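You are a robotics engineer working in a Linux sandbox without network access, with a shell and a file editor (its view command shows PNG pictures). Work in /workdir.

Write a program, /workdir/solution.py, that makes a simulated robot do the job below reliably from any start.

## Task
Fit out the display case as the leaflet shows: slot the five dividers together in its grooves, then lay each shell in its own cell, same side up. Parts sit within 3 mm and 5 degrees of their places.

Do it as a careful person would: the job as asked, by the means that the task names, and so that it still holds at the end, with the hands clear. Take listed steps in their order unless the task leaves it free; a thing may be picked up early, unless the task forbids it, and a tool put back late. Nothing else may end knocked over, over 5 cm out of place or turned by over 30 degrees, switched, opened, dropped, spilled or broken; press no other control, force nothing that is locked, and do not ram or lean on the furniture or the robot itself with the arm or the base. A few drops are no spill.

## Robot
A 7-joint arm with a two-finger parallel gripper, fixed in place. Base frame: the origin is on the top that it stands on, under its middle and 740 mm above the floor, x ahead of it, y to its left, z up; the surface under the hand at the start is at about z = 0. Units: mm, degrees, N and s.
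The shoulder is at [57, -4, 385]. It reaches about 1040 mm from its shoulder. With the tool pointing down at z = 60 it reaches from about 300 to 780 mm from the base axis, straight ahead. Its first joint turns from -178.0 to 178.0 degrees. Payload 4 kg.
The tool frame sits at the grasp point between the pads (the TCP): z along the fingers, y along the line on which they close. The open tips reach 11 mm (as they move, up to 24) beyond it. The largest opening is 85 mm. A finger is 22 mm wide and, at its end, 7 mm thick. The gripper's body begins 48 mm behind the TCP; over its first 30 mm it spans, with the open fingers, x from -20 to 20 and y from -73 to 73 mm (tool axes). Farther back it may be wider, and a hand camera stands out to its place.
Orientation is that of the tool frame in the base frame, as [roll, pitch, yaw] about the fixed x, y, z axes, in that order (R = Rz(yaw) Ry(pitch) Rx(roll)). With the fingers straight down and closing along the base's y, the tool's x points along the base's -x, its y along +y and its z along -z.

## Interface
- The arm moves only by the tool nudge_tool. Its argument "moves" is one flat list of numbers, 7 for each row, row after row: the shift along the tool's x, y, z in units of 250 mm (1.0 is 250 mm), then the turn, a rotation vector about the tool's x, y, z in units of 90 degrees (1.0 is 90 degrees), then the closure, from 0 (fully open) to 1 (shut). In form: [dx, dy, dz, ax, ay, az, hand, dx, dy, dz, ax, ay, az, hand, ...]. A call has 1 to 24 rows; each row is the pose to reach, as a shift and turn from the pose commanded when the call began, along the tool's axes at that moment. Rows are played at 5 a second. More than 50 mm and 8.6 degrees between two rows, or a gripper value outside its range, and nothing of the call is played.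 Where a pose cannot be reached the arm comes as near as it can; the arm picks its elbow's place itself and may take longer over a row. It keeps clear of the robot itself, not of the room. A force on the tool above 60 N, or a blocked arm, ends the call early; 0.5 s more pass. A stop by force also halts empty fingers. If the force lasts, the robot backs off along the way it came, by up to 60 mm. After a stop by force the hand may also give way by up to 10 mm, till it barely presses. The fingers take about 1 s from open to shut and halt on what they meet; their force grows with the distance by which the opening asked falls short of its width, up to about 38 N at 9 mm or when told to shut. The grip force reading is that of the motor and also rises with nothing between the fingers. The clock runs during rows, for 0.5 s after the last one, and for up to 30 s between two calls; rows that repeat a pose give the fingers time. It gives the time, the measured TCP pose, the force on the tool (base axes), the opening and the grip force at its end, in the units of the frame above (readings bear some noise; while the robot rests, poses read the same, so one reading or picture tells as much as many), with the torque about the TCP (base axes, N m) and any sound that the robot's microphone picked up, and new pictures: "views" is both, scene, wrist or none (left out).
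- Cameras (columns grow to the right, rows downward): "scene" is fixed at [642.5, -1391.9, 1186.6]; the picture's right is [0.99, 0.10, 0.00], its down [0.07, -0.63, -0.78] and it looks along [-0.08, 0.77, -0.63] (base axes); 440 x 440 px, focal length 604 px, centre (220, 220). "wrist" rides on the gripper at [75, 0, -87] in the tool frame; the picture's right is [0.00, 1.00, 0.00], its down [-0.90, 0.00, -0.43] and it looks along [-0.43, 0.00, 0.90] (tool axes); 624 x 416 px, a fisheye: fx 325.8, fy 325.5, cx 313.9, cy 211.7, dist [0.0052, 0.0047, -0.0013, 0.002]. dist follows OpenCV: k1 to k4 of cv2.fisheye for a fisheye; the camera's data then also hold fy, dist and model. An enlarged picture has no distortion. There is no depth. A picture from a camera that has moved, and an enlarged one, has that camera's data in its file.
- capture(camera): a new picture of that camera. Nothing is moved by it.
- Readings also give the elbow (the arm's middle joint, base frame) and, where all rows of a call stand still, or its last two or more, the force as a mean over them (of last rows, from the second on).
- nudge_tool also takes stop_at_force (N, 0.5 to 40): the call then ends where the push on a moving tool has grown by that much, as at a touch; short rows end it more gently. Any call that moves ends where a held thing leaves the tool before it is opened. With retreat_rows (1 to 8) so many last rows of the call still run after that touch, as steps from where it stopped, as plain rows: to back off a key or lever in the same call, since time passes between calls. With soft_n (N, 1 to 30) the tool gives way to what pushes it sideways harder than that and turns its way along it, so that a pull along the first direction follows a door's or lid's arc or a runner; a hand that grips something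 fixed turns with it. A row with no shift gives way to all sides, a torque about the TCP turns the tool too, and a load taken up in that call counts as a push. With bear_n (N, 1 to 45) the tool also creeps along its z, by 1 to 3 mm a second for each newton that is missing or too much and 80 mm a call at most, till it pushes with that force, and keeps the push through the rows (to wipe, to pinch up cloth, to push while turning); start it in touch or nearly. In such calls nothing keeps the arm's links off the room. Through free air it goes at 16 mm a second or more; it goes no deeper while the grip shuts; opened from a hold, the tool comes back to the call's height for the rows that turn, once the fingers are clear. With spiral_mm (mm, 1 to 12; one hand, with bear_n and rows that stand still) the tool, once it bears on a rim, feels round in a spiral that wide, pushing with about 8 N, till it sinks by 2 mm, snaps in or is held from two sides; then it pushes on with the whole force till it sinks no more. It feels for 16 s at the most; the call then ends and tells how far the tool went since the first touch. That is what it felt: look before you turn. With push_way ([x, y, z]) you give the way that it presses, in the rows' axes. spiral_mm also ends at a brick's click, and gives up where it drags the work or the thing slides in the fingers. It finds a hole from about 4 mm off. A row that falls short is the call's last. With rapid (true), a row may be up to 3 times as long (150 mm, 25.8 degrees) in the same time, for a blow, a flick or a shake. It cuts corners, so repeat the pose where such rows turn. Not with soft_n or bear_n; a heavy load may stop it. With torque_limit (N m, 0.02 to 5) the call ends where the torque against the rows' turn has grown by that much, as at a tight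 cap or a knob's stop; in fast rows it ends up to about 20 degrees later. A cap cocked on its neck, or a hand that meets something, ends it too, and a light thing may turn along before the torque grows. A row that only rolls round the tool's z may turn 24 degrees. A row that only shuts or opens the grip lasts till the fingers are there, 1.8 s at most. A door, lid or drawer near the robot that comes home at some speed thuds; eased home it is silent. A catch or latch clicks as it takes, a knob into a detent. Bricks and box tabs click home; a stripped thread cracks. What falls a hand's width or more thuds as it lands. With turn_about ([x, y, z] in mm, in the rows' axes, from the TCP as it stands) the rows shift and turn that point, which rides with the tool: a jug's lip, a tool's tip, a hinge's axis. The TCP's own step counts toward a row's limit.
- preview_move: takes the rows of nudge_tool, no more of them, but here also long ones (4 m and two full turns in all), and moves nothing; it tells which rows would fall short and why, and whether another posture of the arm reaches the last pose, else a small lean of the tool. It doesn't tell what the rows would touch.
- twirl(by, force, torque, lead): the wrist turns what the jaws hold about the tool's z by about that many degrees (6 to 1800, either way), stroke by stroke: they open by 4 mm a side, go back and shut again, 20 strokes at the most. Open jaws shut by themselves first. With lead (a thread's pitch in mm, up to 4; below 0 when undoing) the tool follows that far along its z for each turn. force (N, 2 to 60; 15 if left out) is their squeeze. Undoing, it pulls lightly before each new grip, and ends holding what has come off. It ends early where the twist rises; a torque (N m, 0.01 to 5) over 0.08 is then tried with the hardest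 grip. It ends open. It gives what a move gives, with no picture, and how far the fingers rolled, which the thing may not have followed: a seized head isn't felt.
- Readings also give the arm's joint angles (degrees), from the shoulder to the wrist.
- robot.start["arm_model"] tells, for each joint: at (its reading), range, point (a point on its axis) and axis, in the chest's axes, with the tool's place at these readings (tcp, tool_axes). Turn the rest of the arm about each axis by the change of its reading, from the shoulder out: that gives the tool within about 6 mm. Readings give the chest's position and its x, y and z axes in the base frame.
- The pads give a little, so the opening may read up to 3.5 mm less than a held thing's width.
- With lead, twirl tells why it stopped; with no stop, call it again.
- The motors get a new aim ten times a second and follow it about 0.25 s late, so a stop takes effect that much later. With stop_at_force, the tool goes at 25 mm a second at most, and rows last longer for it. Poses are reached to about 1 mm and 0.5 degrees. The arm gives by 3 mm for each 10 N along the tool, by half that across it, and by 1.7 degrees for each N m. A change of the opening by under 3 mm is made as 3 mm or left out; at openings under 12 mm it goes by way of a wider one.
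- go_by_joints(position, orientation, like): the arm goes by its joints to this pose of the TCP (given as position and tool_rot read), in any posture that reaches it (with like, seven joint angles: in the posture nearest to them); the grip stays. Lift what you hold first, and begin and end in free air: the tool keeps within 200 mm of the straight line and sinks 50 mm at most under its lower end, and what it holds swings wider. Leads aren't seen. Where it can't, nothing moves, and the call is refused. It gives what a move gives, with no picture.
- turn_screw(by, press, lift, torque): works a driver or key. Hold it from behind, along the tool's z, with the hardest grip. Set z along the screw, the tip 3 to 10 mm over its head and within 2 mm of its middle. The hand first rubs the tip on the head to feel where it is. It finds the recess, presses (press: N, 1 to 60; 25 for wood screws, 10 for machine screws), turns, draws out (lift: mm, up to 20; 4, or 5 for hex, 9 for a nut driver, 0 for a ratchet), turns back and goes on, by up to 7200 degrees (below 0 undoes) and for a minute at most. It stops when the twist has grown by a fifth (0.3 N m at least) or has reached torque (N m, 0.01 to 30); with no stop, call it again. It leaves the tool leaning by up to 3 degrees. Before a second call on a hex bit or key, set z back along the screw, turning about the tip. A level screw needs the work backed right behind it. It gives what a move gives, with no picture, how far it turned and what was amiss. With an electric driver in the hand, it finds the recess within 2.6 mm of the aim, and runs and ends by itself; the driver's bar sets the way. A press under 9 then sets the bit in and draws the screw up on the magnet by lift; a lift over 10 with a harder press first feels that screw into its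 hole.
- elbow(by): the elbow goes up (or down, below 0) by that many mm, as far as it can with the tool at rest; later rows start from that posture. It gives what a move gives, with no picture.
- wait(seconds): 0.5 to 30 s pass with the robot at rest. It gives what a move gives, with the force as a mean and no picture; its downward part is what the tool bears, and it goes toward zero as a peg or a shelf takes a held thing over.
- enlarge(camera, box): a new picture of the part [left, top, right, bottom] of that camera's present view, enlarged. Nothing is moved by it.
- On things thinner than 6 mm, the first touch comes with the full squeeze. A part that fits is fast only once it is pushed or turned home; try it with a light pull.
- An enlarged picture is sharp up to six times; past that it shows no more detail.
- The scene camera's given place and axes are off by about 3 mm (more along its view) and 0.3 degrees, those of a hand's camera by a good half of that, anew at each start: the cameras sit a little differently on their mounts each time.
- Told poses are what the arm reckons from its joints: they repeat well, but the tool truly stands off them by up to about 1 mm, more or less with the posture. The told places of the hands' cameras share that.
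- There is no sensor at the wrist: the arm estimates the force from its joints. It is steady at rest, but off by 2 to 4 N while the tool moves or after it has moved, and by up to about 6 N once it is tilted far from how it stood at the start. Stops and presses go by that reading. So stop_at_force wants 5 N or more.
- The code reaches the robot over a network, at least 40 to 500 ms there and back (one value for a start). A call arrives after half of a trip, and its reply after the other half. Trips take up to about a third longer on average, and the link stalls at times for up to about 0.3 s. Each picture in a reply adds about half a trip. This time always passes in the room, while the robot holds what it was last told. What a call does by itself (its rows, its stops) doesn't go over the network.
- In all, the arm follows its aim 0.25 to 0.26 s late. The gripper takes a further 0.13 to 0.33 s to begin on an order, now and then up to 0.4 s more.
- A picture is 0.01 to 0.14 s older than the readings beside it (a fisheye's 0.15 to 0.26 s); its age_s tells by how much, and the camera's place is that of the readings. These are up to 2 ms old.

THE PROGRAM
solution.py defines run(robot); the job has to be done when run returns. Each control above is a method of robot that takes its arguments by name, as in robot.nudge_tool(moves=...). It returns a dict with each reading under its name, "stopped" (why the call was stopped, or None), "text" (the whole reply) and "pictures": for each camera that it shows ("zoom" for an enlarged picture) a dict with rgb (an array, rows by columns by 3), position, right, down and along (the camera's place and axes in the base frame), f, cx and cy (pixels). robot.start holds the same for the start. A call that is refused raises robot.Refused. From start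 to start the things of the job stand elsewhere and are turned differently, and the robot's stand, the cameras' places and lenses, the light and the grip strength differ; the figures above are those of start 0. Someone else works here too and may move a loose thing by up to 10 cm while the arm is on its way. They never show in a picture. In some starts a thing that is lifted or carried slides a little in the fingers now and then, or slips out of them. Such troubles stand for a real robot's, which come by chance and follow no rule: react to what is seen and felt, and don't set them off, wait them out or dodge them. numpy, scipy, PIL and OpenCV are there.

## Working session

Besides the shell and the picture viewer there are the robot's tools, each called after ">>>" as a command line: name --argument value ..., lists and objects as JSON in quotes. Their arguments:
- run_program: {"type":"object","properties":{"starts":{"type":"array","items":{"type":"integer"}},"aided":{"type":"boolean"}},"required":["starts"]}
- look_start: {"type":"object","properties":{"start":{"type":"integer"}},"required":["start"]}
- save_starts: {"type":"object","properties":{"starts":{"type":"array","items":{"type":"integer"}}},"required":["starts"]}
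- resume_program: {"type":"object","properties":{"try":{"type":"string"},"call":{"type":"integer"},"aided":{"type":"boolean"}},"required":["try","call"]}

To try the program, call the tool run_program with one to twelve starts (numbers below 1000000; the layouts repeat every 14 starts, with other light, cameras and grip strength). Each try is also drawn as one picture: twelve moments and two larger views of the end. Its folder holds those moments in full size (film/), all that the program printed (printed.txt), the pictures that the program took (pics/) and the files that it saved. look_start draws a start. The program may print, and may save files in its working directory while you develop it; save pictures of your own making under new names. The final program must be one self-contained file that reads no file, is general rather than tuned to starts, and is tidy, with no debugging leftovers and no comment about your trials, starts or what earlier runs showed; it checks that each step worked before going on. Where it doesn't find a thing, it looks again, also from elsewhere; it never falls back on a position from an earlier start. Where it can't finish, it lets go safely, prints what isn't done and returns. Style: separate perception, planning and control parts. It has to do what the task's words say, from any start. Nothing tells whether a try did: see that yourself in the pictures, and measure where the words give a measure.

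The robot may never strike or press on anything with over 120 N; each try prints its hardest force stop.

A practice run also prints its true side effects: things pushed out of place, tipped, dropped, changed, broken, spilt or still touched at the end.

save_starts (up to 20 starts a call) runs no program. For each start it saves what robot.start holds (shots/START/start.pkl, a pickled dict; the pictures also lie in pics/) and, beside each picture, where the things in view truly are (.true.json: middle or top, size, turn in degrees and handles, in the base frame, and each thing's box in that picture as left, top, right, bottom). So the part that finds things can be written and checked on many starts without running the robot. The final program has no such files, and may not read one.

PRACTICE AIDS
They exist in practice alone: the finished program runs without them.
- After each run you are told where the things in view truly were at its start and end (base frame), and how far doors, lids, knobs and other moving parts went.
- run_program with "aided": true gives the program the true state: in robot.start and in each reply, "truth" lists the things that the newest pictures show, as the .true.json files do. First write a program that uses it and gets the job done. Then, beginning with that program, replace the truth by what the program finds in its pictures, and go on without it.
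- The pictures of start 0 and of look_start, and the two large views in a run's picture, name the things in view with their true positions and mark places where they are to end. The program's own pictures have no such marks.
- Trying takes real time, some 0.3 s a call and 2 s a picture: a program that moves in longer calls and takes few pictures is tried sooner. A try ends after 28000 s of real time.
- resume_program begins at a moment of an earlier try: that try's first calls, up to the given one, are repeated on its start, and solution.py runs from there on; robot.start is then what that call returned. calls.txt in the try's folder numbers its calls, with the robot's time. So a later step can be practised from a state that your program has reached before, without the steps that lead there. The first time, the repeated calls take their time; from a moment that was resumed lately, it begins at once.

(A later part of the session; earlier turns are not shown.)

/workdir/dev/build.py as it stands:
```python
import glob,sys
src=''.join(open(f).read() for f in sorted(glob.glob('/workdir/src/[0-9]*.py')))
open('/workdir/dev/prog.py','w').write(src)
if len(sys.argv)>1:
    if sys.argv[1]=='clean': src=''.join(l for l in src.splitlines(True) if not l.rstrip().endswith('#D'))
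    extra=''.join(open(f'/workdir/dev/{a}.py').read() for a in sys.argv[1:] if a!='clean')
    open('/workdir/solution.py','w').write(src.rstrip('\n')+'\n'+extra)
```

```bash
cd /workdir/runs; for d in 054_start*; do grep -E " rack |FAKE|divider: |True|False|REACH|Error" $d/out.txt | sed -E 's/\[([0-9]+) [0-9]+s\] +/\1 /' | cut -c1-60 | tr '\n' '|'; echo; done; cd ../dev; python3 build.py clean
```

```text
7 rack [-5.23 -0.39] 0.5 0.87|23 rack [ 1.8  -4.87] -0.01 0.84|23 FAKE|29 rack [-3.59 -1.73] 0.57 0.87|29 FAKE|30 rack [13.08  9.3 ] -2.07 0.2|30 FAKE|34 rack [ 0.07 -1.49] -0.42 0.94|34 FAKE|37 rack [-1.3  -3.94] 1.54 0.96|37 back long divider: the rack is not where it was|44 rack [ 1.75 -1.34] -0.01 0.82|60 entered True 0.2500000000002885 [-0.1  0.  11.8] [-1.5  3|64 seated True|64 True|76 rack [-0.08  0.49] -0.02 0.6|76 FAKE|82 rack [-5.27 -1.81] 0.57 0.83|82 FAKE|83 rack [12.36  9.62] -0.69 0.21|83 FAKE|87 rack [ 0.75 -1.14] -0.63 0.98|87 front long divider: the rack is not where it was|99 rack [0.52 1.31] 0.06 0.94|142 entered True -0.24999999999971861 [ 0.5 -0.3 11.8] [-3.2|146 seated True|146 True|153 rack [ 0.24 -1.74] 0.13 0.78|186 entered True -0.24999999999971861 [ 0.1  0.4 13. ] [-2.6|190 seated True|190 True|
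6 rack [-4.65 -0.96] 0.69 0.76|22 rack [ 0.58 -4.58] -0.12 0.92|22 FAKE|28 rack [-4.93 -1.  ] 0.53 0.84|28 FAKE|29 rack [ 3.   -0.01] 0.15 0.4|29 FAKE|32 rack [0.16 0.27] 0.48 0.97|32 FAKE|35 rack [-2.69 -2.01] 1.34 0.97|35 back long divider: the rack is not where it was|42 rack [ 1.02 -0.61] 0.2 0.95|59 entered True -0.24999999999971861 [-0.1  0.4 11.6] [-2.  |63 seated True|63 True|70 rack [-1.01  0.5 ] -0.07 0.95|70 FAKE|76 rack [-4.73  0.55] 0.51 0.81|76 FAKE|77 rack [3.37 0.26] 0.0 0.43|77 FAKE|80 rack [0.03 0.4 ] -0.55 0.97|80 front long divider: the rack is not where it was|89 rack [ 1.56 -0.23] 0.07 0.95|114 entered True -0.1499999999997172 [-0.2 -0.1 11.5] [-0.4 |118 seated True|118 True|125 rack [-0.46  0.08] 0.13 0.97|150 entered True -0.34999999999972004 [-0.1  0.1 12.3] [ 1.4|154 seated True|154 True|
```

```bash
cd /workdir; cp -r src dev/src_055; cp solution.py dev/final_055.py; grep -c "#D" solution.py; grep -n -i -E "truth|pickle|open\(" solution.py | grep -v -E "_open\(|open_to"; awk 'length>120' solution.py; tail -22 solution.py
```

```text
0
        if not DividerFitter(bench, divider).fit():
            return
        undone.remove(divider.name)
    if not press_crossings(bench):
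        undone.append("pressing the dividers flush")
    astray = ShellLayer(bench).lay_all()
    for shell in set(SHELLS) - set(astray):
        undone.remove(shell.name)


def run(robot):
    bench = Bench(Arm(robot))
    undone = [part.name for part in DIVIDERS + SHELLS]
    try:
        fit_out(bench, undone)
    except (Failure, robot.Refused) as failure:
        print(f"giving up: {failure}")
    finally:
        with suppress(robot.Refused):
            bench.set_down_load()
            bench.arm.rise_to(PARKING_HEIGHT)
    print("not done: " + ", ".join(undone) if undone else "done")
```

>>> run_program --starts '[613,614,615,616,617,618,619,620,621,622,623,624]'

```text
start 613: the program ran to its end; ended at 985 s after 664 calls; force stops 0; side effects: none; picture: runs/055_start613/film.png
truly, at the start (base frame, mm): display case middle [467.0, -87.0, 20.0], turned -42.0 degrees; long divider middle [213.0, 154.0, 19.0], turned -40.0 degrees; long divider middle [264.0, 215.0, 19.0], turned -40.0 degrees; short divider middle [188.0, 123.0, 19.0], turned -40.0 degrees; short divider middle [239.0, 184.0, 19.0], turned -40.0 degrees; short divider middle [290.0, 246.0, 19.0], turned -40.0 degrees; scallop shell middle [697.0, -236.0, 16.0], turned 29.0 degrees; cockle shell middle [655.0, -369.0, 19.0], turned 44.0 degrees; mussel shell middle [696.0, -147.0, 16.0], turned 53.0 degrees; clam shell middle [654.0, -280.0, 16.0], turned 68.0 degrees; whelk shell middle [786.0, -238.0, 18.0], turned 27.0 degrees; snail shell middle [564.0, -279.0, 19.0], turned 20.0 degrees; turret shell middle [699.0, -325.0, 16.0], turned 55.0 degrees; periwinkle shell middle [741.0, -193.0, 18.0], turned 40.0 degrees; urchin shell middle [608.0, -235.0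, 18.0], turned 31.0 degrees; tiger cowrie shell middle [743.0, -282.0, 18.0], turned 66.0 degrees
truly, at the end (base frame, mm): display case middle [466.0, -86.0, 20.0], turned -42.0 degrees; long divider middle [456.0, -97.0, 19.0], turned -42.0 degrees; long divider middle [497.0, -52.0, 19.0], turned -42.0 degrees; short divider middle [522.0, -115.0, 19.0], turned 48.0 degrees; short divider middle [476.0, -75.0, 19.0], turned 48.0 degrees; short divider middle [431.0, -34.0, 19.0], turned 48.0 degrees; scallop shell middle [449.0, 32.0, 16.0], turned 17.0 degrees; cockle shell middle [495.0, -9.0, 19.0], turned 18.0 degrees; mussel shell middle [539.0, -49.0, 16.0], turned 20.0 degrees; clam shell middle [585.0, -91.0, 16.0], turned 17.0 degrees; whelk shell middle [408.0, -13.0, 18.0], turned 18.0 degrees; snail shell middle [455.0, -55.0, 19.0], turned 17.0 degrees; turret shell middle [498.0, -94.0, 16.0], turned 18.0 degrees; periwinkle shell middle [544.0, -136.0, 18.0], turned 19.0 degrees; urchin shell middle [369.0, -59.0, 18.0], turned 18.0 degrees; tiger cowrie shell middle [413.0, -100.0, 18.0], turned 18.0 degrees
back long divider: it didn't go into its grooves
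done

start 614: the program ran to its end; ended at 896 s after 677 calls; force stops 0; side effects: none; picture: runs/055_start614/film.png
truly, at the start (base frame, mm): display case middle [472.0, -81.0, 20.0], turned -44.0 degrees; long divider middle [228.0, 103.0, 19.0], turned -48.0 degrees; long divider middle [288.0, 157.0, 19.0], turned -48.0 degrees; short divider middle [198.0, 77.0, 19.0], turned -48.0 degrees; short divider middle [258.0, 130.0, 19.0], turned -48.0 degrees; short divider middle [317.0, 184.0, 19.0], turned -48.0 degrees; scallop shell middle [697.0, -236.0, 16.0], turned 29.0 degrees; cockle shell middle [655.0, -369.0, 19.0], turned 44.0 degrees; mussel shell middle [696.0, -147.0, 16.0], turned 53.0 degrees; clam shell middle [654.0, -280.0, 16.0], turned 68.0 degrees; whelk shell middle [786.0, -238.0, 18.0], turned 27.0 degrees; snail shell middle [564.0, -279.0, 19.0], turned 20.0 degrees; turret shell middle [699.0, -325.0, 16.0], turned 55.0 degrees; periwinkle shell middle [741.0, -193.0, 18.0], turned 40.0 degrees; urchin shell middle [608.0, -235.0, 18.0], turned 31.0 degrees; tiger cowrie shell middle [743.0, -282.0, 18.0], turned 66.0 degrees
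truly, at the end (base frame, mm): display case middle [472.0, -81.0, 20.0], turned -44.0 degrees; long divider middle [461.0, -91.0, 19.0], turned -44.0 degrees; long divider middle [504.0, -47.0, 19.0], turned -44.0 degrees; short divider middle [526.0, -111.0, 19.0], turned 46.0 degrees; short divider middle [483.0, -69.0, 19.0], turned 46.0 degrees; short divider middle [439.0, -27.0, 19.0], turned 46.0 degrees; scallop shell middle [459.0, 39.0, 16.0], turned 15.0 degrees; cockle shell middle [504.0, -5.0, 19.0], turned 16.0 degrees; mussel shell middle [546.0, -46.0, 16.0], turned 17.0 degrees; clam shell middle [591.0, -89.0, 16.0], turned 15.0 degrees; whelk shell middle [416.0, -6.0, 18.0], turned 15.0 degrees; snail shell middle [462.0, -49.0, 19.0], turned 15.0 degrees; turret shell middle [505.0, -91.0, 16.0], turned 16.0 degrees; periwinkle shell middle [550.0, -133.0, 18.0], turned 15.0 degrees; urchin shell middle [374.0, -50.0, 18.0], turned 18.0 degrees; tiger cowrie shell middle [418.0, -92.0, 18.0], turned 16.0 degrees
teal turban: the fingers missed it
done

start 615: the program ran to its end; ended at 905 s after 689 calls; force stops 0; side effects: none; picture: runs/055_start615/film.png
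truly, at the start (base frame, mm): display case middle [370.0, 280.0, 20.0], turned -2.0 degrees; long divider middle [75.0, 256.0, 19.0], turned -1.0 degrees; long divider middle [77.0, 336.0, 19.0], turned -1.0 degrees; short divider middle [74.0, 216.0, 19.0], turned -1.0 degrees; short divider middle [76.0, 296.0, 19.0], turned -1.0 degrees; short divider middle [78.0, 376.0, 19.0], turned -1.0 degrees; scallop shell middle [660.0, 325.0, 16.0], turned 74.0 degrees; cockle shell middle [724.0, 202.0, 19.0], turned 89.0 degrees; mussel shell middle [596.0, 388.0, 16.0], turned 98.0 degrees; clam shell middle [660.0, 264.0, 16.0], turned 113.0 degrees; whelk shell middle [724.0, 387.0, 18.0], turned 72.0 degrees; snail shell middle [596.0, 202.0, 19.0], turned 65.0 degrees; turret shell middle [724.0, 264.0, 16.0], turned 100.0 degrees; periwinkle shell middle [660.0, 388.0, 18.0], turned 85.0 degrees; urchin shell middle [596.0, 264.0, 18.0], turned 76.0 degrees; tiger cowrie shell middle [724.0, 326.0, 18.0], turned 111.0 degrees
truly, at the end (base frame, mm): display case middle [370.0, 280.0, 20.0], turned -2.0 degrees; long divider middle [370.0, 264.0, 19.0], turned -2.0 degrees; long divider middle [372.0, 325.0, 19.0], turned -2.0 degrees; short divider middle [432.0, 292.0, 19.0], turned 88.0 degrees; short divider middle [371.0, 295.0, 19.0], turned 88.0 degrees; short divider middle [310.0, 297.0, 19.0], turned 88.0 degrees; scallop shell middle [281.0, 360.0, 16.0], turned 57.0 degrees; cockle shell middle [344.0, 358.0, 19.0], turned 58.0 degrees; mussel shell middle [405.0, 355.0, 16.0], turned 57.0 degrees; clam shell middle [465.0, 352.0, 16.0], turned 57.0 degrees; whelk shell middle [281.0, 298.0, 18.0], turned 56.0 degrees; snail shell middle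 [341.0, 296.0, 19.0], turned 57.0 degrees; turret shell middle [401.0, 293.0, 16.0], turned 57.0 degrees; periwinkle shell middle [463.0, 291.0, 18.0], turned 58.0 degrees; urchin shell middle [278.0, 237.0, 18.0], turned 58.0 degrees; tiger cowrie shell middle [339.0, 235.0, 18.0], turned 57.0 degrees
front long divider: the arm stopped on its way
done

start 616: the program ran to its end; ended at 1107 s after 628 calls; force stops 0; side effects: none; picture: runs/055_start616/film.png
truly, at the start (base frame, mm): display case middle [472.0, -66.0, 20.0], turned -46.0 degrees; long divider middle [195.0, 161.0, 19.0], turned -42.0 degrees; long divider middle [249.0, 221.0, 19.0], turned -42.0 degrees; short divider middle [168.0, 131.0, 19.0], turned -42.0 degrees; short divider middle [222.0, 191.0, 19.0], turned -42.0 degrees; short divider middle [275.0, 250.0, 19.0], turned -42.0 degrees; scallop shell middle [697.0, -236.0, 16.0], turned 29.0 degrees; cockle shell middle [655.0, -369.0, 19.0], turned 44.0 degrees; mussel shell middle [696.0, -147.0, 16.0], turned 53.0 degrees; clam shell middle [654.0, -280.0, 16.0], turned 68.0 degrees; whelk shell middle [786.0, -238.0, 18.0], turned 27.0 degrees; snail shell middle [564.0, -279.0, 19.0], turned 20.0 degrees; turret shell middle [699.0, -325.0, 16.0], turned 55.0 degrees; periwinkle shell middle [741.0, -193.0, 18.0], turned 40.0 degrees; urchin shell middle [608.0, -235.0, 18.0], turned 31.0 degrees; tiger cowrie shell middle [743.0, -282.0, 18.0], turned 66.0 degrees
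truly, at the end (base frame, mm): display case middle [472.0, -66.0, 20.0], turned -46.0 degrees; long divider middle [461.0, -76.0, 19.0], turned -46.0 degrees; long divider middle [505.0, -34.0, 19.0], turned -46.0 degrees; short divider middle [526.0, -99.0, 19.0], turned 44.0 degrees; short divider middle [483.0, -55.0, 19.0], turned 44.0 degrees; short divider middle [441.0, -11.0, 19.0], turned 44.0 degrees; scallop shell middle [464.0, 52.0, 16.0], turned 14.0 degrees; cockle shell middle [507.0, 9.0, 19.0], turned 14.0 degrees; mussel shell middle [549.0, -35.0, 16.0], turned 14.0 degrees; clam shell middle [592.0, -79.0, 16.0], turned 14.0 degrees; whelk shell middle [421.0, 10.0, 18.0], turned 12.0 degrees; snail shell middle [462.0, -34.0, 19.0], turned 15.0 degrees; turret shell middle [504.0, -76.0, 16.0], turned 13.0 degrees; periwinkle shell middle [547.0, -121.0, 18.0], turned 14.0 degrees; urchin shell middle [376.0, -32.0, 18.0], turned 14.0 degrees; tiger cowrie shell middle [418.0, -76.0, 18.0], turned 13.0 degrees
done

start 617: the program ran to its end; ended at 988 s after 603 calls; force stops 0; side effects: none; picture: runs/055_start617/film.png
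truly, at the start (base frame, mm): display case middle [465.0, -75.0, 20.0], turned -41.0 degrees; long divider middle [213.0, 135.0, 19.0], turned -23.0 degrees; long divider middle [244.0, 208.0, 19.0], turned -23.0 degrees; short divider middle [198.0, 98.0, 19.0], turned -23.0 degrees; short divider middle [229.0, 171.0, 19.0], turned -23.0 degrees; short divider middle [260.0, 245.0, 19.0], turned -23.0 degrees; scallop shell middle [697.0, -236.0, 16.0], turned 29.0 degrees; cockle shell middle [655.0, -369.0, 19.0], turned 44.0 degrees; mussel shell middle [696.0, -147.0, 16.0], turned 53.0 degrees; clam shell middle [654.0, -280.0, 16.0], turned 68.0 degrees; whelk shell middle [786.0, -238.0, 18.0], turned 27.0 degrees; snail shell middle [564.0, -279.0, 19.0], turned 20.0 degrees; turret shell middle [699.0, -325.0, 16.0], turned 55.0 degrees; periwinkle shell middle [741.0, -193.0, 18.0], turned 40.0 degrees; urchin shell middle [608.0, -235.0, 18.0], turned 31.0 degrees; tiger cowrie shell middle [743.0, -282.0, 18.0], turned 66.0 degrees
truly, at the end (base frame, mm): display case middle [465.0, -75.0, 20.0], turned -41.0 degrees; long divider middle [456.0, -87.0, 19.0], turned -41.0 degrees; long divider middle [495.0, -41.0, 19.0], turned -41.0 degrees; short divider middle [521.0, -104.0, 19.0], turned 49.0 degrees; short divider middle [476.0, -64.0, 19.0], turned 49.0 degrees; short divider middle [430.0, -24.0, 19.0], turned 49.0 degrees; scallop shell middle [445.0, 42.0, 16.0], turned 19.0 degrees; cockle shell middle [492.0, 2.0, 19.0], turned 19.0 degrees; mussel shell middle [538.0, -38.0, 16.0], turned 20.0 degrees; clam shell middle [584.0, -78.0, 16.0], turned 18.0 degrees; whelk shell middle [405.0, -5.0, 18.0], turned 18.0 degrees; snail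 shell middle [453.0, -45.0, 19.0], turned 19.0 degrees; turret shell middle [498.0, -84.0, 16.0], turned 19.0 degrees; periwinkle shell middle [544.0, -124.0, 18.0], turned 19.0 degrees; urchin shell middle [366.0, -50.0, 18.0], turned 20.0 degrees; tiger cowrie shell middle [413.0, -91.0, 18.0], turned 17.0 degrees
white cockle: the fingers met something on their way down
done

start 618: the program ran to its end; ended at 1026 s after 647 calls; force stops 0; side effects: none; picture: runs/055_start618/film.png
truly, at the start (base frame, mm): display case middle [373.0, 286.0, 20.0], turned -2.0 degrees; long divider middle [73.0, 258.0, 19.0], turned 1.0 degrees; long divider middle [72.0, 338.0, 19.0], turned 1.0 degrees; short divider middle [74.0, 218.0, 19.0], turned 1.0 degrees; short divider middle [72.0, 298.0, 19.0], turned 1.0 degrees; short divider middle [71.0, 378.0, 19.0], turned 1.0 degrees; scallop shell middle [660.0, 325.0, 16.0], turned 74.0 degrees; cockle shell middle [724.0, 202.0, 19.0], turned 89.0 degrees; mussel shell middle [596.0, 388.0, 16.0], turned 98.0 degrees; clam shell middle [660.0, 264.0, 16.0], turned 113.0 degrees; whelk shell middle [724.0, 387.0, 18.0], turned 72.0 degrees; snail shell middle [596.0, 202.0, 19.0], turned 65.0 degrees; turret shell middle [724.0, 264.0, 16.0], turned 100.0 degrees; periwinkle shell middle [660.0, 388.0, 18.0], turned 85.0 degrees; urchin shell middle [596.0, 264.0, 18.0], turned 76.0 degrees; tiger cowrie shell middle [724.0, 326.0, 18.0], turned 111.0 degrees
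truly, at the end (base frame, mm): display case middle [373.0, 286.0, 20.0], turned -2.0 degrees; long divider middle [372.0, 271.0, 19.0], turned -2.0 degrees; long divider middle [374.0, 332.0, 19.0], turned -2.0 degrees; short divider middle [434.0, 299.0, 19.0], turned 88.0 degrees; short divider middle [373.0, 302.0, 19.0], turned 88.0 degrees; short divider middle [312.0, 304.0, 19.0], turned 88.0 degrees; scallop shell middle [284.0, 366.0, 16.0], turned 56.0 degrees; cockle shell middle [344.0, 363.0, 19.0], turned 58.0 degrees; mussel shell middle [407.0, 361.0, 16.0], turned 58.0 degrees; clam shell middle [468.0, 358.0, 16.0], turned 57.0 degrees; whelk shell middle [282.0, 305.0, 18.0], turned 59.0 degrees; snail shell middle [344.0, 303.0, 19.0], turned 57.0 degrees; turret shell middle [403.0, 300.0, 16.0], turned 58.0 degrees; periwinkle shell middle [465.0, 298.0, 18.0], turned 58.0 degrees; urchin shell middle [281.0, 244.0, 18.0], turned 59.0 degrees; tiger cowrie shell middle [340.0, 242.0, 18.0], turned 57.0 degrees
right short divider: the arm can't get down to it
done

start 619: the program ran to its end; ended at 1146 s after 694 calls; force stops 0; side effects: none; picture: runs/055_start619/film.png
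truly, at the start (base frame, mm): display case middle [465.0, -59.0, 20.0], turned -45.0 degrees; long divider middle [211.0, 160.0, 19.0], turned -47.0 degrees; long divider middle [270.0, 215.0, 19.0], turned -47.0 degrees; short divider middle [182.0, 133.0, 19.0], turned -47.0 degrees; short divider middle [241.0, 187.0, 19.0], turned -47.0 degrees; short divider middle [299.0, 242.0, 19.0], turned -47.0 degrees; scallop shell middle [697.0, -236.0, 16.0], turned 29.0 degrees; cockle shell middle [655.0, -369.0, 19.0], turned 44.0 degrees; mussel shell middle [696.0, -147.0, 16.0], turned 53.0 degrees; clam shell middle [654.0, -280.0, 16.0], turned 68.0 degrees; whelk shell middle [786.0, -238.0, 18.0], turned 27.0 degrees; snail shell middle [564.0, -279.0, 19.0], turned 20.0 degrees; turret shell middle [699.0, -325.0, 16.0], turned 55.0 degrees; periwinkle shell middle [741.0, -193.0, 18.0], turned 40.0 degrees; urchin shell middle [608.0, -235.0, 18.0], turned 31.0 degrees; tiger cowrie shell middle [743.0, -282.0, 18.0], turned 66.0 degrees
truly, at the end (base frame, mm): display case middle [466.0, -59.0, 20.0], turned -45.0 degrees; long divider middle [455.0, -69.0, 19.0], turned -45.0 degrees; long divider middle [498.0, -27.0, 19.0], turned -45.0 degrees; short divider middle [519.0, -91.0, 19.0], turned 44.0 degrees; short divider middle [477.0, -48.0, 19.0], turned 45.0 degrees; short divider middle [434.0, -4.0, 19.0], turned 45.0 degrees; scallop shell middle [456.0, 60.0, 16.0], turned 15.0 degrees; cockle shell middle [499.0, 17.0, 19.0], turned 14.0 degrees; mussel shell middle [543.0, -27.0, 16.0], turned 12.0 degrees; clam shell middle [585.0, -70.0, 16.0], turned 14.0 degrees; whelk shell middle [414.0, 17.0, 18.0], turned 13.0 degrees; snail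 shell middle [457.0, -27.0, 19.0], turned 15.0 degrees; turret shell middle [499.0, -70.0, 16.0], turned 13.0 degrees; periwinkle shell middle [541.0, -112.0, 18.0], turned 15.0 degrees; urchin shell middle [369.0, -26.0, 18.0], turned 18.0 degrees; tiger cowrie shell middle [411.0, -70.0, 18.0], turned 14.0 degrees
blue mussel: the fingers missed it
orange whelk: the fingers met something on their way down
done

start 620: the program ran to its end; ended at 1296 s after 827 calls; force stops 0; side effects: none; picture: runs/055_start620/film.png
truly, at the start (base frame, mm): display case middle [465.0, -82.0, 20.0], turned -48.0 degrees; long divider middle [219.0, 114.0, 19.0], turned -45.0 degrees; long divider middle [275.0, 170.0, 19.0], turned -45.0 degrees; short divider middle [190.0, 86.0, 19.0], turned -45.0 degrees; short divider middle [247.0, 142.0, 19.0], turned -45.0 degrees; short divider middle [303.0, 199.0, 19.0], turned -45.0 degrees; scallop shell middle [697.0, -236.0, 16.0], turned 29.0 degrees; cockle shell middle [655.0, -369.0, 19.0], turned 44.0 degrees; mussel shell middle [696.0, -147.0, 16.0], turned 53.0 degrees; clam shell middle [654.0, -280.0, 16.0], turned 68.0 degrees; whelk shell middle [786.0, -238.0, 18.0], turned 27.0 degrees; snail shell middle [564.0, -279.0, 19.0], turned 20.0 degrees; turret shell middle [699.0, -325.0, 16.0], turned 55.0 degrees; periwinkle shell middle [741.0, -193.0, 18.0], turned 40.0 degrees; urchin shell middle [608.0, -235.0, 18.0], turned 31.0 degrees; tiger cowrie shell middle [743.0, -282.0, 18.0], turned 66.0 degrees
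truly, at the end (base frame, mm): display case middle [465.0, -82.0, 20.0], turned -48.0 degrees; long divider middle [454.0, -93.0, 19.0], turned -48.0 degrees; long divider middle [500.0, -52.0, 19.0], turned -48.0 degrees; short divider middle [518.0, -118.0, 19.0], turned 42.0 degrees; short divider middle [477.0, -72.0, 19.0], turned 42.0 degrees; short divider middle [436.0, -27.0, 19.0], turned 42.0 degrees; scallop shell middle [461.0, 37.0, 16.0], turned 11.0 degrees; cockle shell middle [502.0, -8.0, 19.0], turned 12.0 degrees; mussel shell middle [543.0, -54.0, 16.0], turned 13.0 degrees; clam shell middle [583.0, -99.0, 16.0], turned 12.0 degrees; whelk shell middle [415.0, -4.0, 18.0], turned 12.0 degrees; snail shell middle [456.0, -49.0, 19.0], turned 13.0 degrees; turret shell middle [497.0, -94.0, 16.0], turned 12.0 degrees; periwinkle shell middle [538.0, -139.0, 18.0], turned 13.0 degrees; urchin shell middle [371.0, -45.0, 18.0], turned 11.0 degrees; tiger cowrie shell middle [412.0, -91.0, 18.0], turned 10.0 degrees
back long divider: the arm stopped on its way
back long divider: the arm stopped on its way
back long divider: the arm stopped on its way
front long divider: the arm stopped on its way
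yellow clam: the fingers missed it
done

start 621: the program ran to its end; ended at 795 s after 628 calls; force stops 0; side effects: none; picture: runs/055_start621/film.png
truly, at the start (base frame, mm): display case middle [455.0, -71.0, 20.0], turned -48.0 degrees; long divider middle [218.0, 140.0, 19.0], turned -48.0 degrees; long divider middle [278.0, 193.0, 19.0], turned -48.0 degrees; short divider middle [189.0, 113.0, 19.0], turned -48.0 degrees; short divider middle [248.0, 166.0, 19.0], turned -48.0 degrees; short divider middle [308.0, 220.0, 19.0], turned -48.0 degrees; scallop shell middle [697.0, -236.0, 16.0], turned 29.0 degrees; cockle shell middle [655.0, -369.0, 19.0], turned 44.0 degrees; mussel shell middle [696.0, -147.0, 16.0], turned 53.0 degrees; clam shell middle [654.0, -280.0, 16.0], turned 68.0 degrees; whelk shell middle [786.0, -238.0, 18.0], turned 27.0 degrees; snail shell middle [564.0, -279.0, 19.0], turned 20.0 degrees; turret shell middle [699.0, -325.0, 16.0], turned 55.0 degrees; periwinkle shell middle [741.0, -193.0, 18.0], turned 40.0 degrees; urchin shell middle [608.0, -235.0, 18.0], turned 31.0 degrees; tiger cowrie shell middle [743.0, -282.0, 18.0], turned 66.0 degrees
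truly, at the end (base frame, mm): display case middle [455.0, -71.0, 20.0], turned -48.0 degrees; long divider middle [444.0, -80.0, 19.0], turned -48.0 degrees; long divider middle [489.0, -39.0, 19.0], turned -48.0 degrees; short divider middle [508.0, -105.0, 19.0], turned 42.0 degrees; short divider middle [467.0, -60.0, 19.0], turned 42.0 degrees; short divider middle [426.0, -15.0, 19.0], turned 42.0 degrees; scallop shell middle [450.0, 48.0, 16.0], turned 11.0 degrees; cockle shell middle [491.0, 4.0, 19.0], turned 10.0 degrees; mussel shell middle [531.0, -41.0, 16.0], turned 12.0 degrees; clam shell middle [573.0, -87.0, 16.0], turned 12.0 degrees; whelk shell middle [405.0, 9.0, 18.0], turned 11.0 degrees; snail shell middle [447.0, -38.0, 19.0], turned 11.0 degrees; turret shell middle [487.0, -83.0, 16.0], turned 12.0 degrees; periwinkle shell middle [527.0, -128.0, 18.0], turned 12.0 degrees; urchin shell middle [361.0, -32.0, 18.0], turned 11.0 degrees; tiger cowrie shell middle [401.0, -79.0, 18.0], turned 11.0 degrees
done

start 622: the program ran to its end; ended at 826 s after 650 calls; force stops 0; side effects: none; picture: runs/055_start622/film.png
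truly, at the start (base frame, mm): display case middle [376.0, 269.0, 20.0], turned 7.0 degrees; long divider middle [30.0, 261.0, 19.0], turned 2.0 degrees; long divider middle [27.0, 341.0, 19.0], turned 2.0 degrees; short divider middle [28.0, 301.0, 19.0], turned 2.0 degrees; short divider middle [25.0, 381.0, 19.0], turned 2.0 degrees; scallop shell middle [660.0, 325.0, 16.0], turned 74.0 degrees; cockle shell middle [724.0, 202.0, 19.0], turned 89.0 degrees; mussel shell middle [596.0, 388.0, 16.0], turned 98.0 degrees; clam shell middle [660.0, 264.0, 16.0], turned 113.0 degrees; whelk shell middle [724.0, 387.0, 18.0], turned 72.0 degrees; snail shell middle [596.0, 202.0, 19.0], turned 65.0 degrees; turret shell middle [724.0, 264.0, 16.0], turned 100.0 degrees; periwinkle shell middle [660.0, 388.0, 18.0], turned 85.0 degrees; urchin shell middle [596.0, 264.0, 18.0], turned 76.0 degrees; tiger cowrie shell middle [724.0, 326.0, 18.0], turned 111.0 degrees; conch shell middle [660.0, 202.0, 19.0], turned 102.0 degrees
truly, at the end (base frame, mm): display case middle [376.0, 269.0, 20.0], turned 7.0 degrees; long divider middle [378.0, 255.0, 19.0], turned 7.0 degrees; long divider middle [371.0, 315.0, 19.0], turned 7.0 degrees; short divider middle [434.0, 293.0, 19.0], turned 97.0 degrees; short divider middle [374.0, 285.0, 19.0], turned 97.0 degrees; short divider middle [313.0, 277.0, 19.0], turned 97.0 degrees; scallop shell middle [276.0, 334.0, 16.0], turned 67.0 degrees; cockle shell middle [337.0, 341.0, 19.0], turned 67.0 degrees; mussel shell middle [397.0, 348.0, 16.0], turned 69.0 degrees; clam shell middle [458.0, 357.0, 16.0], turned 67.0 degrees; whelk shell middle [284.0, 273.0, 18.0], turned 66.0 degrees; snail shell middle [346.0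, 282.0, 19.0], turned 67.0 degrees; turret shell middle [405.0, 289.0, 16.0], turned 67.0 degrees; periwinkle shell middle [466.0, 297.0, 18.0], turned 67.0 degrees; urchin shell middle [292.0, 212.0, 18.0], turned 68.0 degrees; tiger cowrie shell middle [352.0, 220.0, 18.0], turned 67.0 degrees
right short divider: the arm can't get down to it
done

start 623: the program ran to its end; ended at 899 s after 634 calls; force stops 0; side effects: none; picture: runs/055_start623/film.png
truly, at the start (base frame, mm): display case middle [386.0, 284.0, 20.0], turned 0.0 degrees; long divider middle [80.0, 263.0, 19.0], turned 3.0 degrees; long divider middle [76.0, 343.0, 19.0], turned 3.0 degrees; short divider middle [82.0, 223.0, 19.0], turned 3.0 degrees; short divider middle [78.0, 303.0, 19.0], turned 3.0 degrees; short divider middle [74.0, 383.0, 19.0], turned 3.0 degrees; scallop shell middle [660.0, 325.0, 16.0], turned 74.0 degrees; cockle shell middle [724.0, 202.0, 19.0], turned 89.0 degrees; mussel shell middle [596.0, 388.0, 16.0], turned 98.0 degrees; clam shell middle [660.0, 264.0, 16.0], turned 113.0 degrees; whelk shell middle [724.0, 387.0, 18.0], turned 72.0 degrees; snail shell middle [596.0, 202.0, 19.0], turned 65.0 degrees; turret shell middle [724.0, 264.0, 16.0], turned 100.0 degrees; periwinkle shell middle [660.0, 388.0, 18.0], turned 85.0 degrees; urchin shell middle [596.0, 264.0, 18.0], turned 76.0 degrees; tiger cowrie shell middle [724.0, 326.0, 18.0], turned 111.0 degrees
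truly, at the end (base frame, mm): display case middle [386.0, 284.0, 20.0], turned 0.0 degrees; long divider middle [386.0, 269.0, 19.0], turned 0.0 degrees; long divider middle [387.0, 330.0, 19.0], turned 0.0 degrees; short divider middle [447.0, 300.0, 19.0], turned 90.0 degrees; short divider middle [386.0, 300.0, 19.0], turned 89.0 degrees; short divider middle [325.0, 300.0, 19.0], turned 90.0 degrees; scallop shell middle [296.0, 360.0, 16.0], turned 60.0 degrees; cockle shell middle [357.0, 360.0, 19.0], turned 60.0 degrees; mussel shell middle [418.0, 361.0, 16.0], turned 60.0 degrees; clam shell middle [478.0, 360.0, 16.0], turned 59.0 degrees; whelk shell middle [296.0, 299.0, 18.0], turned 58.0 degrees; snail shell middle [357.0, 299.0, 19.0], turned 60.0 degrees; turret shell middle [417.0, 299.0, 16.0], turned 59.0 degrees; periwinkle shell middle [479.0, 300.0, 18.0], turned 60.0 degrees; urchin shell middle [296.0, 239.0, 18.0], turned 61.0 degrees; tiger cowrie shell middle [357.0, 238.0, 18.0], turned 60.0 degrees
red scallop: the fingers met something on their way down
done

start 624: the program ran to its end; ended at 878 s after 564 calls; force stops 0; side effects: none; picture: runs/055_start624/film.png
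truly, at the start (base frame, mm): display case middle [480.0, -86.0, 20.0], turned -45.0 degrees; long divider middle [219.0, 115.0, 19.0], turned -28.0 degrees; long divider middle [257.0, 186.0, 19.0], turned -28.0 degrees; short divider middle [200.0, 80.0, 19.0], turned -28.0 degrees; short divider middle [238.0, 151.0, 19.0], turned -28.0 degrees; short divider middle [276.0, 221.0, 19.0], turned -28.0 degrees; scallop shell middle [697.0, -236.0, 16.0], turned 29.0 degrees; cockle shell middle [655.0, -369.0, 19.0], turned 44.0 degrees; mussel shell middle [696.0, -147.0, 16.0], turned 53.0 degrees; clam shell middle [654.0, -280.0, 16.0], turned 68.0 degrees; whelk shell middle [786.0, -238.0, 18.0], turned 27.0 degrees; snail shell middle [564.0, -279.0, 19.0], turned 20.0 degrees; turret shell middle [699.0, -325.0, 16.0], turned 55.0 degrees; periwinkle shell middle [741.0, -193.0, 18.0], turned 40.0 degrees; urchin shell middle [608.0, -235.0, 18.0], turned 31.0 degrees; tiger cowrie shell middle [743.0, -282.0, 18.0], turned 66.0 degrees
truly, at the end (base frame, mm): display case middle [480.0, -86.0, 20.0], turned -45.0 degrees; long divider middle [469.0, -97.0, 19.0], turned -45.0 degrees; long divider middle [512.0, -54.0, 19.0], turned -45.0 degrees; short divider middle [534.0, -119.0, 19.0], turned 45.0 degrees; short divider middle [490.0, -76.0, 19.0], turned 45.0 degrees; short divider middle [447.0, -32.0, 19.0], turned 45.0 degrees; scallop shell middle [468.0, 33.0, 16.0], turned 14.0 degrees; cockle shell middle [513.0, -11.0, 19.0], turned 15.0 degrees; mussel shell middle [556.0, -54.0, 16.0], turned 16.0 degrees; clam shell middle [599.0, -97.0, 16.0], turned 14.0 degrees; whelk shell middle [426.0, -12.0, 18.0], turned 15.0 degrees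; snail shell middle [469.0, -55.0, 19.0], turned 15.0 degrees; turret shell middle [512.0, -97.0, 16.0], turned 15.0 degrees; periwinkle shell middle [556.0, -141.0, 18.0], turned 16.0 degrees; urchin shell middle [384.0, -55.0, 18.0], turned 17.0 degrees; tiger cowrie shell middle [427.0, -98.0, 18.0], turned 15.0 degrees
done
```

```bash
cd /workdir/dev; python3 build.py harness; for r in 034 036 037 038; do echo -n "$r: "; cat ../runs/${r}_start*/out.txt | grep -E "(scallop|cockle|mussel|clam|whelk|snail|turret|periwinkle|urchin|cowrie|conch|turban): the fingers" | wc -l; done
```

```text
034: 4
036: 1
037: 2
038: 3
```

>>> run_program --starts '[614,617,619,620,623]' --aided true

```text
start 614: the program ran to its end; ended at 877 s after 663 calls; force stops 0; side effects: none; picture: runs/056_start614/film.png
truly, at the start (base frame, mm): display case middle [472.0, -81.0, 20.0], turned -44.0 degrees; long divider middle [228.0, 103.0, 19.0], turned -48.0 degrees; long divider middle [288.0, 157.0, 19.0], turned -48.0 degrees; short divider middle [198.0, 77.0, 19.0], turned -48.0 degrees; short divider middle [258.0, 130.0, 19.0], turned -48.0 degrees; short divider middle [317.0, 184.0, 19.0], turned -48.0 degrees; scallop shell middle [697.0, -236.0, 16.0], turned 29.0 degrees; cockle shell middle [655.0, -369.0, 19.0], turned 44.0 degrees; mussel shell middle [696.0, -147.0, 16.0], turned 53.0 degrees; clam shell middle [654.0, -280.0, 16.0], turned 68.0 degrees; whelk shell middle [786.0, -238.0, 18.0], turned 27.0 degrees; snail shell middle [564.0, -279.0, 19.0], turned 20.0 degrees; turret shell middle [699.0, -325.0, 16.0], turned 55.0 degrees; periwinkle shell middle [741.0, -193.0, 18.0], turned 40.0 degrees; urchin shell middle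 [608.0, -235.0, 18.0], turned 31.0 degrees; tiger cowrie shell middle [743.0, -282.0, 18.0], turned 66.0 degrees
truly, at the end (base frame, mm): display case middle [472.0, -81.0, 20.0], turned -44.0 degrees; long divider middle [462.0, -92.0, 19.0], turned -44.0 degrees; long divider middle [504.0, -47.0, 19.0], turned -44.0 degrees; short divider middle [527.0, -112.0, 19.0], turned 46.0 degrees; short divider middle [483.0, -70.0, 19.0], turned 46.0 degrees; short divider middle [439.0, -27.0, 19.0], turned 46.0 degrees; scallop shell middle [459.0, 38.0, 16.0], turned 15.0 degrees; cockle shell middle [504.0, -5.0, 19.0], turned 16.0 degrees; mussel shell middle [547.0, -47.0, 16.0], turned 16.0 degrees; clam shell middle [591.0, -90.0, 16.0], turned 15.0 degrees; whelk shell middle [416.0, -7.0, 18.0], turned 15.0 degrees; snail shell middle [462.0, -50.0, 19.0], turned 15.0 degrees; turret shell middle [506.0, -91.0, 16.0], turned 16.0 degrees; periwinkle shell middle [549.0, -133.0, 18.0], turned 16.0 degrees; urchin shell middle [375.0, -50.0, 18.0], turned 17.0 degrees; tiger cowrie shell middle [420.0, -93.0, 18.0], turned 16.0 degrees
[662 873s] SHELL teal turban [-0.4  1. ] -0.5
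[663 877s] done

start 617: the program ran to its end; ended at 1042 s after 640 calls; force stops 0; side effects: none; picture: runs/056_start617/film.png
truly, at the start (base frame, mm): display case middle [465.0, -75.0, 20.0], turned -41.0 degrees; long divider middle [213.0, 135.0, 19.0], turned -23.0 degrees; long divider middle [244.0, 208.0, 19.0], turned -23.0 degrees; short divider middle [198.0, 98.0, 19.0], turned -23.0 degrees; short divider middle [229.0, 171.0, 19.0], turned -23.0 degrees; short divider middle [260.0, 245.0, 19.0], turned -23.0 degrees; scallop shell middle [697.0, -236.0, 16.0], turned 29.0 degrees; cockle shell middle [655.0, -369.0, 19.0], turned 44.0 degrees; mussel shell middle [696.0, -147.0, 16.0], turned 53.0 degrees; clam shell middle [654.0, -280.0, 16.0], turned 68.0 degrees; whelk shell middle [786.0, -238.0, 18.0], turned 27.0 degrees; snail shell middle [564.0, -279.0, 19.0], turned 20.0 degrees; turret shell middle [699.0, -325.0, 16.0], turned 55.0 degrees; periwinkle shell middle [741.0, -193.0, 18.0], turned 40.0 degrees; urchin shell middle [608.0, -235.0, 18.0], turned 31.0 degrees; tiger cowrie shell middle [743.0, -282.0, 18.0], turned 66.0 degrees
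truly, at the end (base frame, mm): display case middle [465.0, -75.0, 20.0], turned -41.0 degrees; long divider middle [456.0, -87.0, 19.0], turned -41.0 degrees; long divider middle [496.0, -40.0, 19.0], turned -41.0 degrees; short divider middle [522.0, -103.0, 19.0], turned 49.0 degrees; short divider middle [476.0, -63.0, 19.0], turned 49.0 degrees; short divider middle [430.0, -24.0, 19.0], turned 49.0 degrees; scallop shell middle [446.0, 42.0, 16.0], turned 18.0 degrees; cockle shell middle [492.0, 2.0, 19.0], turned 19.0 degrees; mussel shell middle [539.0, -39.0, 16.0], turned 19.0 degrees; clam shell middle [584.0, -78.0, 16.0], turned 17.0 degrees; whelk shell middle [406.0, -5.0, 18.0], turned 19.0 degrees; snail shell middle [453.0, -44.0, 19.0], turned 18.0 degrees; turret shell middle [498.0, -84.0, 16.0], turned 19.0 degrees; periwinkle shell middle [544.0, -124.0, 18.0], turned 19.0 degrees; urchin shell middle [367.0, -50.0, 18.0], turned 19.0 degrees; tiger cowrie shell middle [413.0, -91.0, 18.0], turned 17.0 degrees
[639 1037s] SHELL teal turban [ 0.4 -0.2] -0.2
[640 1042s] done

start 619: the program ran to its end; ended at 1064 s after 659 calls; force stops 0; side effects: none; picture: runs/056_start619/film.png
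truly, at the start (base frame, mm): display case middle [465.0, -59.0, 20.0], turned -45.0 degrees; long divider middle [211.0, 160.0, 19.0], turned -47.0 degrees; long divider middle [270.0, 215.0, 19.0], turned -47.0 degrees; short divider middle [182.0, 133.0, 19.0], turned -47.0 degrees; short divider middle [241.0, 187.0, 19.0], turned -47.0 degrees; short divider middle [299.0, 242.0, 19.0], turned -47.0 degrees; scallop shell middle [697.0, -236.0, 16.0], turned 29.0 degrees; cockle shell middle [655.0, -369.0, 19.0], turned 44.0 degrees; mussel shell middle [696.0, -147.0, 16.0], turned 53.0 degrees; clam shell middle [654.0, -280.0, 16.0], turned 68.0 degrees; whelk shell middle [786.0, -238.0, 18.0], turned 27.0 degrees; snail shell middle [564.0, -279.0, 19.0], turned 20.0 degrees; turret shell middle [699.0, -325.0, 16.0], turned 55.0 degrees; periwinkle shell middle [741.0, -193.0, 18.0], turned 40.0 degrees; urchin shell middle [608.0, -235.0, 18.0], turned 31.0 degrees; tiger cowrie shell middle [743.0, -282.0, 18.0], turned 66.0 degrees
truly, at the end (base frame, mm): display case middle [466.0, -59.0, 20.0], turned -46.0 degrees; long divider middle [455.0, -69.0, 19.0], turned -45.0 degrees; long divider middle [499.0, -27.0, 19.0], turned -46.0 degrees; short divider middle [520.0, -91.0, 19.0], turned 44.0 degrees; short divider middle [477.0, -48.0, 20.0], turned 44.0 degrees; short divider middle [435.0, -4.0, 20.0], turned 44.0 degrees; scallop shell middle [457.0, 61.0, 16.0], turned 14.0 degrees; cockle shell middle [500.0, 17.0, 19.0], turned 14.0 degrees; mussel shell middle [543.0, -26.0, 16.0], turned 12.0 degrees; clam shell middle [585.0, -69.0, 16.0], turned 14.0 degrees; whelk shell middle [414.0, 17.0, 18.0], turned 12.0 degrees; snail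 shell middle [457.0, -26.0, 19.0], turned 15.0 degrees; turret shell middle [499.0, -70.0, 16.0], turned 15.0 degrees; periwinkle shell middle [541.0, -113.0, 18.0], turned 15.0 degrees; urchin shell middle [369.0, -25.0, 18.0], turned 11.0 degrees; tiger cowrie shell middle [412.0, -69.0, 18.0], turned 13.0 degrees
[658 1060s] SHELL teal turban [0.2 1.5] -0.3
[659 1064s] done

start 620: the program ran to its end; ended at 945 s after 591 calls; force stops 0; side effects: none; picture: runs/056_start620/film.png
truly, at the start (base frame, mm): display case middle [465.0, -82.0, 20.0], turned -48.0 degrees; long divider middle [219.0, 114.0, 19.0], turned -45.0 degrees; long divider middle [275.0, 170.0, 19.0], turned -45.0 degrees; short divider middle [190.0, 86.0, 19.0], turned -45.0 degrees; short divider middle [247.0, 142.0, 19.0], turned -45.0 degrees; short divider middle [303.0, 199.0, 19.0], turned -45.0 degrees; scallop shell middle [697.0, -236.0, 16.0], turned 29.0 degrees; cockle shell middle [655.0, -369.0, 19.0], turned 44.0 degrees; mussel shell middle [696.0, -147.0, 16.0], turned 53.0 degrees; clam shell middle [654.0, -280.0, 16.0], turned 68.0 degrees; whelk shell middle [786.0, -238.0, 18.0], turned 27.0 degrees; snail shell middle [564.0, -279.0, 19.0], turned 20.0 degrees; turret shell middle [699.0, -325.0, 16.0], turned 55.0 degrees; periwinkle shell middle [741.0, -193.0, 18.0], turned 40.0 degrees; urchin shell middle [608.0, -235.0, 18.0], turned 31.0 degrees; tiger cowrie shell middle [743.0, -282.0, 18.0], turned 66.0 degrees
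truly, at the end (base frame, mm): display case middle [465.0, -82.0, 20.0], turned -48.0 degrees; long divider middle [454.0, -92.0, 19.0], turned -48.0 degrees; long divider middle [499.0, -52.0, 19.0], turned -48.0 degrees; short divider middle [518.0, -117.0, 19.0], turned 42.0 degrees; short divider middle [477.0, -72.0, 19.0], turned 42.0 degrees; short divider middle [436.0, -26.0, 19.0], turned 42.0 degrees; scallop shell middle [460.0, 36.0, 16.0], turned 11.0 degrees; cockle shell middle [502.0, -8.0, 19.0], turned 12.0 degrees; mussel shell middle [543.0, -54.0, 16.0], turned 12.0 degrees; clam shell middle [584.0, -100.0, 16.0], turned 12.0 degrees; whelk shell middle [416.0, -5.0, 18.0], turned 11.0 degrees; snail shell middle [457.0, -50.0, 19.0], turned 12.0 degrees; turret shell middle [497.0, -95.0, 16.0], turned 12.0 degrees; periwinkle shell middle [538.0, -140.0, 18.0], turned 11.0 degrees; urchin shell middle [371.0, -45.0, 18.0], turned 11.0 degrees; tiger cowrie shell middle [411.0, -91.0, 18.0], turned 12.0 degrees
[590 940s] SHELL teal turban [0.2 0.9] 0.2
[591 945s] done

start 623: the program ran to its end; ended at 947 s after 666 calls; force stops 0; side effects: none; picture: runs/056_start623/film.png
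truly, at the start (base frame, mm): display case middle [386.0, 284.0, 20.0], turned 0.0 degrees; long divider middle [80.0, 263.0, 19.0], turned 3.0 degrees; long divider middle [76.0, 343.0, 19.0], turned 3.0 degrees; short divider middle [82.0, 223.0, 19.0], turned 3.0 degrees; short divider middle [78.0, 303.0, 19.0], turned 3.0 degrees; short divider middle [74.0, 383.0, 19.0], turned 3.0 degrees; scallop shell middle [660.0, 325.0, 16.0], turned 74.0 degrees; cockle shell middle [724.0, 202.0, 19.0], turned 89.0 degrees; mussel shell middle [596.0, 388.0, 16.0], turned 98.0 degrees; clam shell middle [660.0, 264.0, 16.0], turned 113.0 degrees; whelk shell middle [724.0, 387.0, 18.0], turned 72.0 degrees; snail shell middle [596.0, 202.0, 19.0], turned 65.0 degrees; turret shell middle [724.0, 264.0, 16.0], turned 100.0 degrees; periwinkle shell middle [660.0, 388.0, 18.0], turned 85.0 degrees; urchin shell middle [596.0, 264.0, 18.0], turned 76.0 degrees; tiger cowrie shell middle [724.0, 326.0, 18.0], turned 111.0 degrees
truly, at the end (base frame, mm): display case middle [386.0, 284.0, 20.0], turned 0.0 degrees; long divider middle [386.0, 268.0, 19.0], turned 0.0 degrees; long divider middle [387.0, 330.0, 19.0], turned 0.0 degrees; short divider middle [447.0, 299.0, 19.0], turned 90.0 degrees; short divider middle [386.0, 299.0, 19.0], turned 90.0 degrees; short divider middle [325.0, 299.0, 19.0], turned 90.0 degrees; scallop shell middle [295.0, 360.0, 16.0], turned 59.0 degrees; cockle shell middle [357.0, 360.0, 19.0], turned 60.0 degrees; mussel shell middle [417.0, 360.0, 16.0], turned 60.0 degrees; clam shell middle [479.0, 360.0, 16.0], turned 59.0 degrees; whelk shell middle [296.0, 299.0, 18.0], turned 58.0 degrees; snail shell middle [357.0,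 299.0, 19.0], turned 59.0 degrees; turret shell middle [417.0, 299.0, 16.0], turned 59.0 degrees; periwinkle shell middle [478.0, 299.0, 18.0], turned 60.0 degrees; urchin shell middle [295.0, 238.0, 18.0], turned 60.0 degrees; tiger cowrie shell middle [356.0, 238.0, 18.0], turned 60.0 degrees
[665 943s] SHELL teal turban [1.2 0.6] -0.1
[666 947s] done
```

```bash
cd /workdir; cp dev/final_055.py solution.py; cd runs; for d in 056_start*; do echo "== $d"; grep -n -E "divider: |left the tool" $d/out.txt | cut -c1-150 | sed 's/; the commanded pose is now the measured one//'; for n in $(grep -n -E ": the fingers (missed|met)" $d/out.txt | cut -d: -f1); do s=$(sed -n ${n}p $d/out.txt | awk '{print $4}' | tr -d :); sed -n "$((n-5)),$((n+16))p" $d/out.txt | grep -E "fit .*$s|$s:|STOP|gripped|nudge" | sed -E 's/stopped in row ([0-9]+): the force.* lies on the ro/row \1/' | cut -c1-110; done; done
```

```text
== 056_start614
== 056_start617
== 056_start619
== 056_start620
== 056_start623
[421 600s]    fit violet snail [595.  201.1] 5.4 0.8 1.0
[427 610s]    gripped -8.7 [-0.5  1.   1.6] [-0.3 -0.2 -0.6] [ 21.7  61.6   2.4  78.5  -3.3  40.  -11.6]
[427 610s] violet snail: the fingers missed it
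[439 624s]    fit violet snail [604.2 209.8] 44.7 0.09 0.31
[450 643s]    fit violet snail [618.6 220.7] 12.9 0.81 1.0
[456 653s]    gripped -0.3 [0.7 0.9 1.2] [-0.3 -0.5  0.2] [23.4 64.2  4.2 71.  -5.4 44.8 -4.1]
[467 669s]    fit violet snail [357.1 299.5] -0.8 0.67 0.97
```

```bash
cd /workdir; cmp solution.py dev/final_055.py && echo same; wc -l solution.py; ls runs | tail -30; ls runs/055_start620; cat runs/055_start620/printed.txt
```

```text
same
2472 solution.py
053_start602
053_start603
053_start604
053_start605
053_start606
053_start607
053_start608
053_start609
053_start610
053_start611
053_start612
054_start609
054_start610
055_start613
055_start614
055_start615
055_start616
055_start617
055_start618
055_start619
055_start620
055_start621
055_start622
055_start623
055_start624
056_start614
056_start617
056_start619
056_start620
056_start623
calls.txt
film
film.png
pics
printed.txt
solution.py
back long divider: the arm stopped on its way
back long divider: the arm stopped on its way
back long divider: the arm stopped on its way
front long divider: the arm stopped on its way
yellow clam: the fingers missed it
done
```

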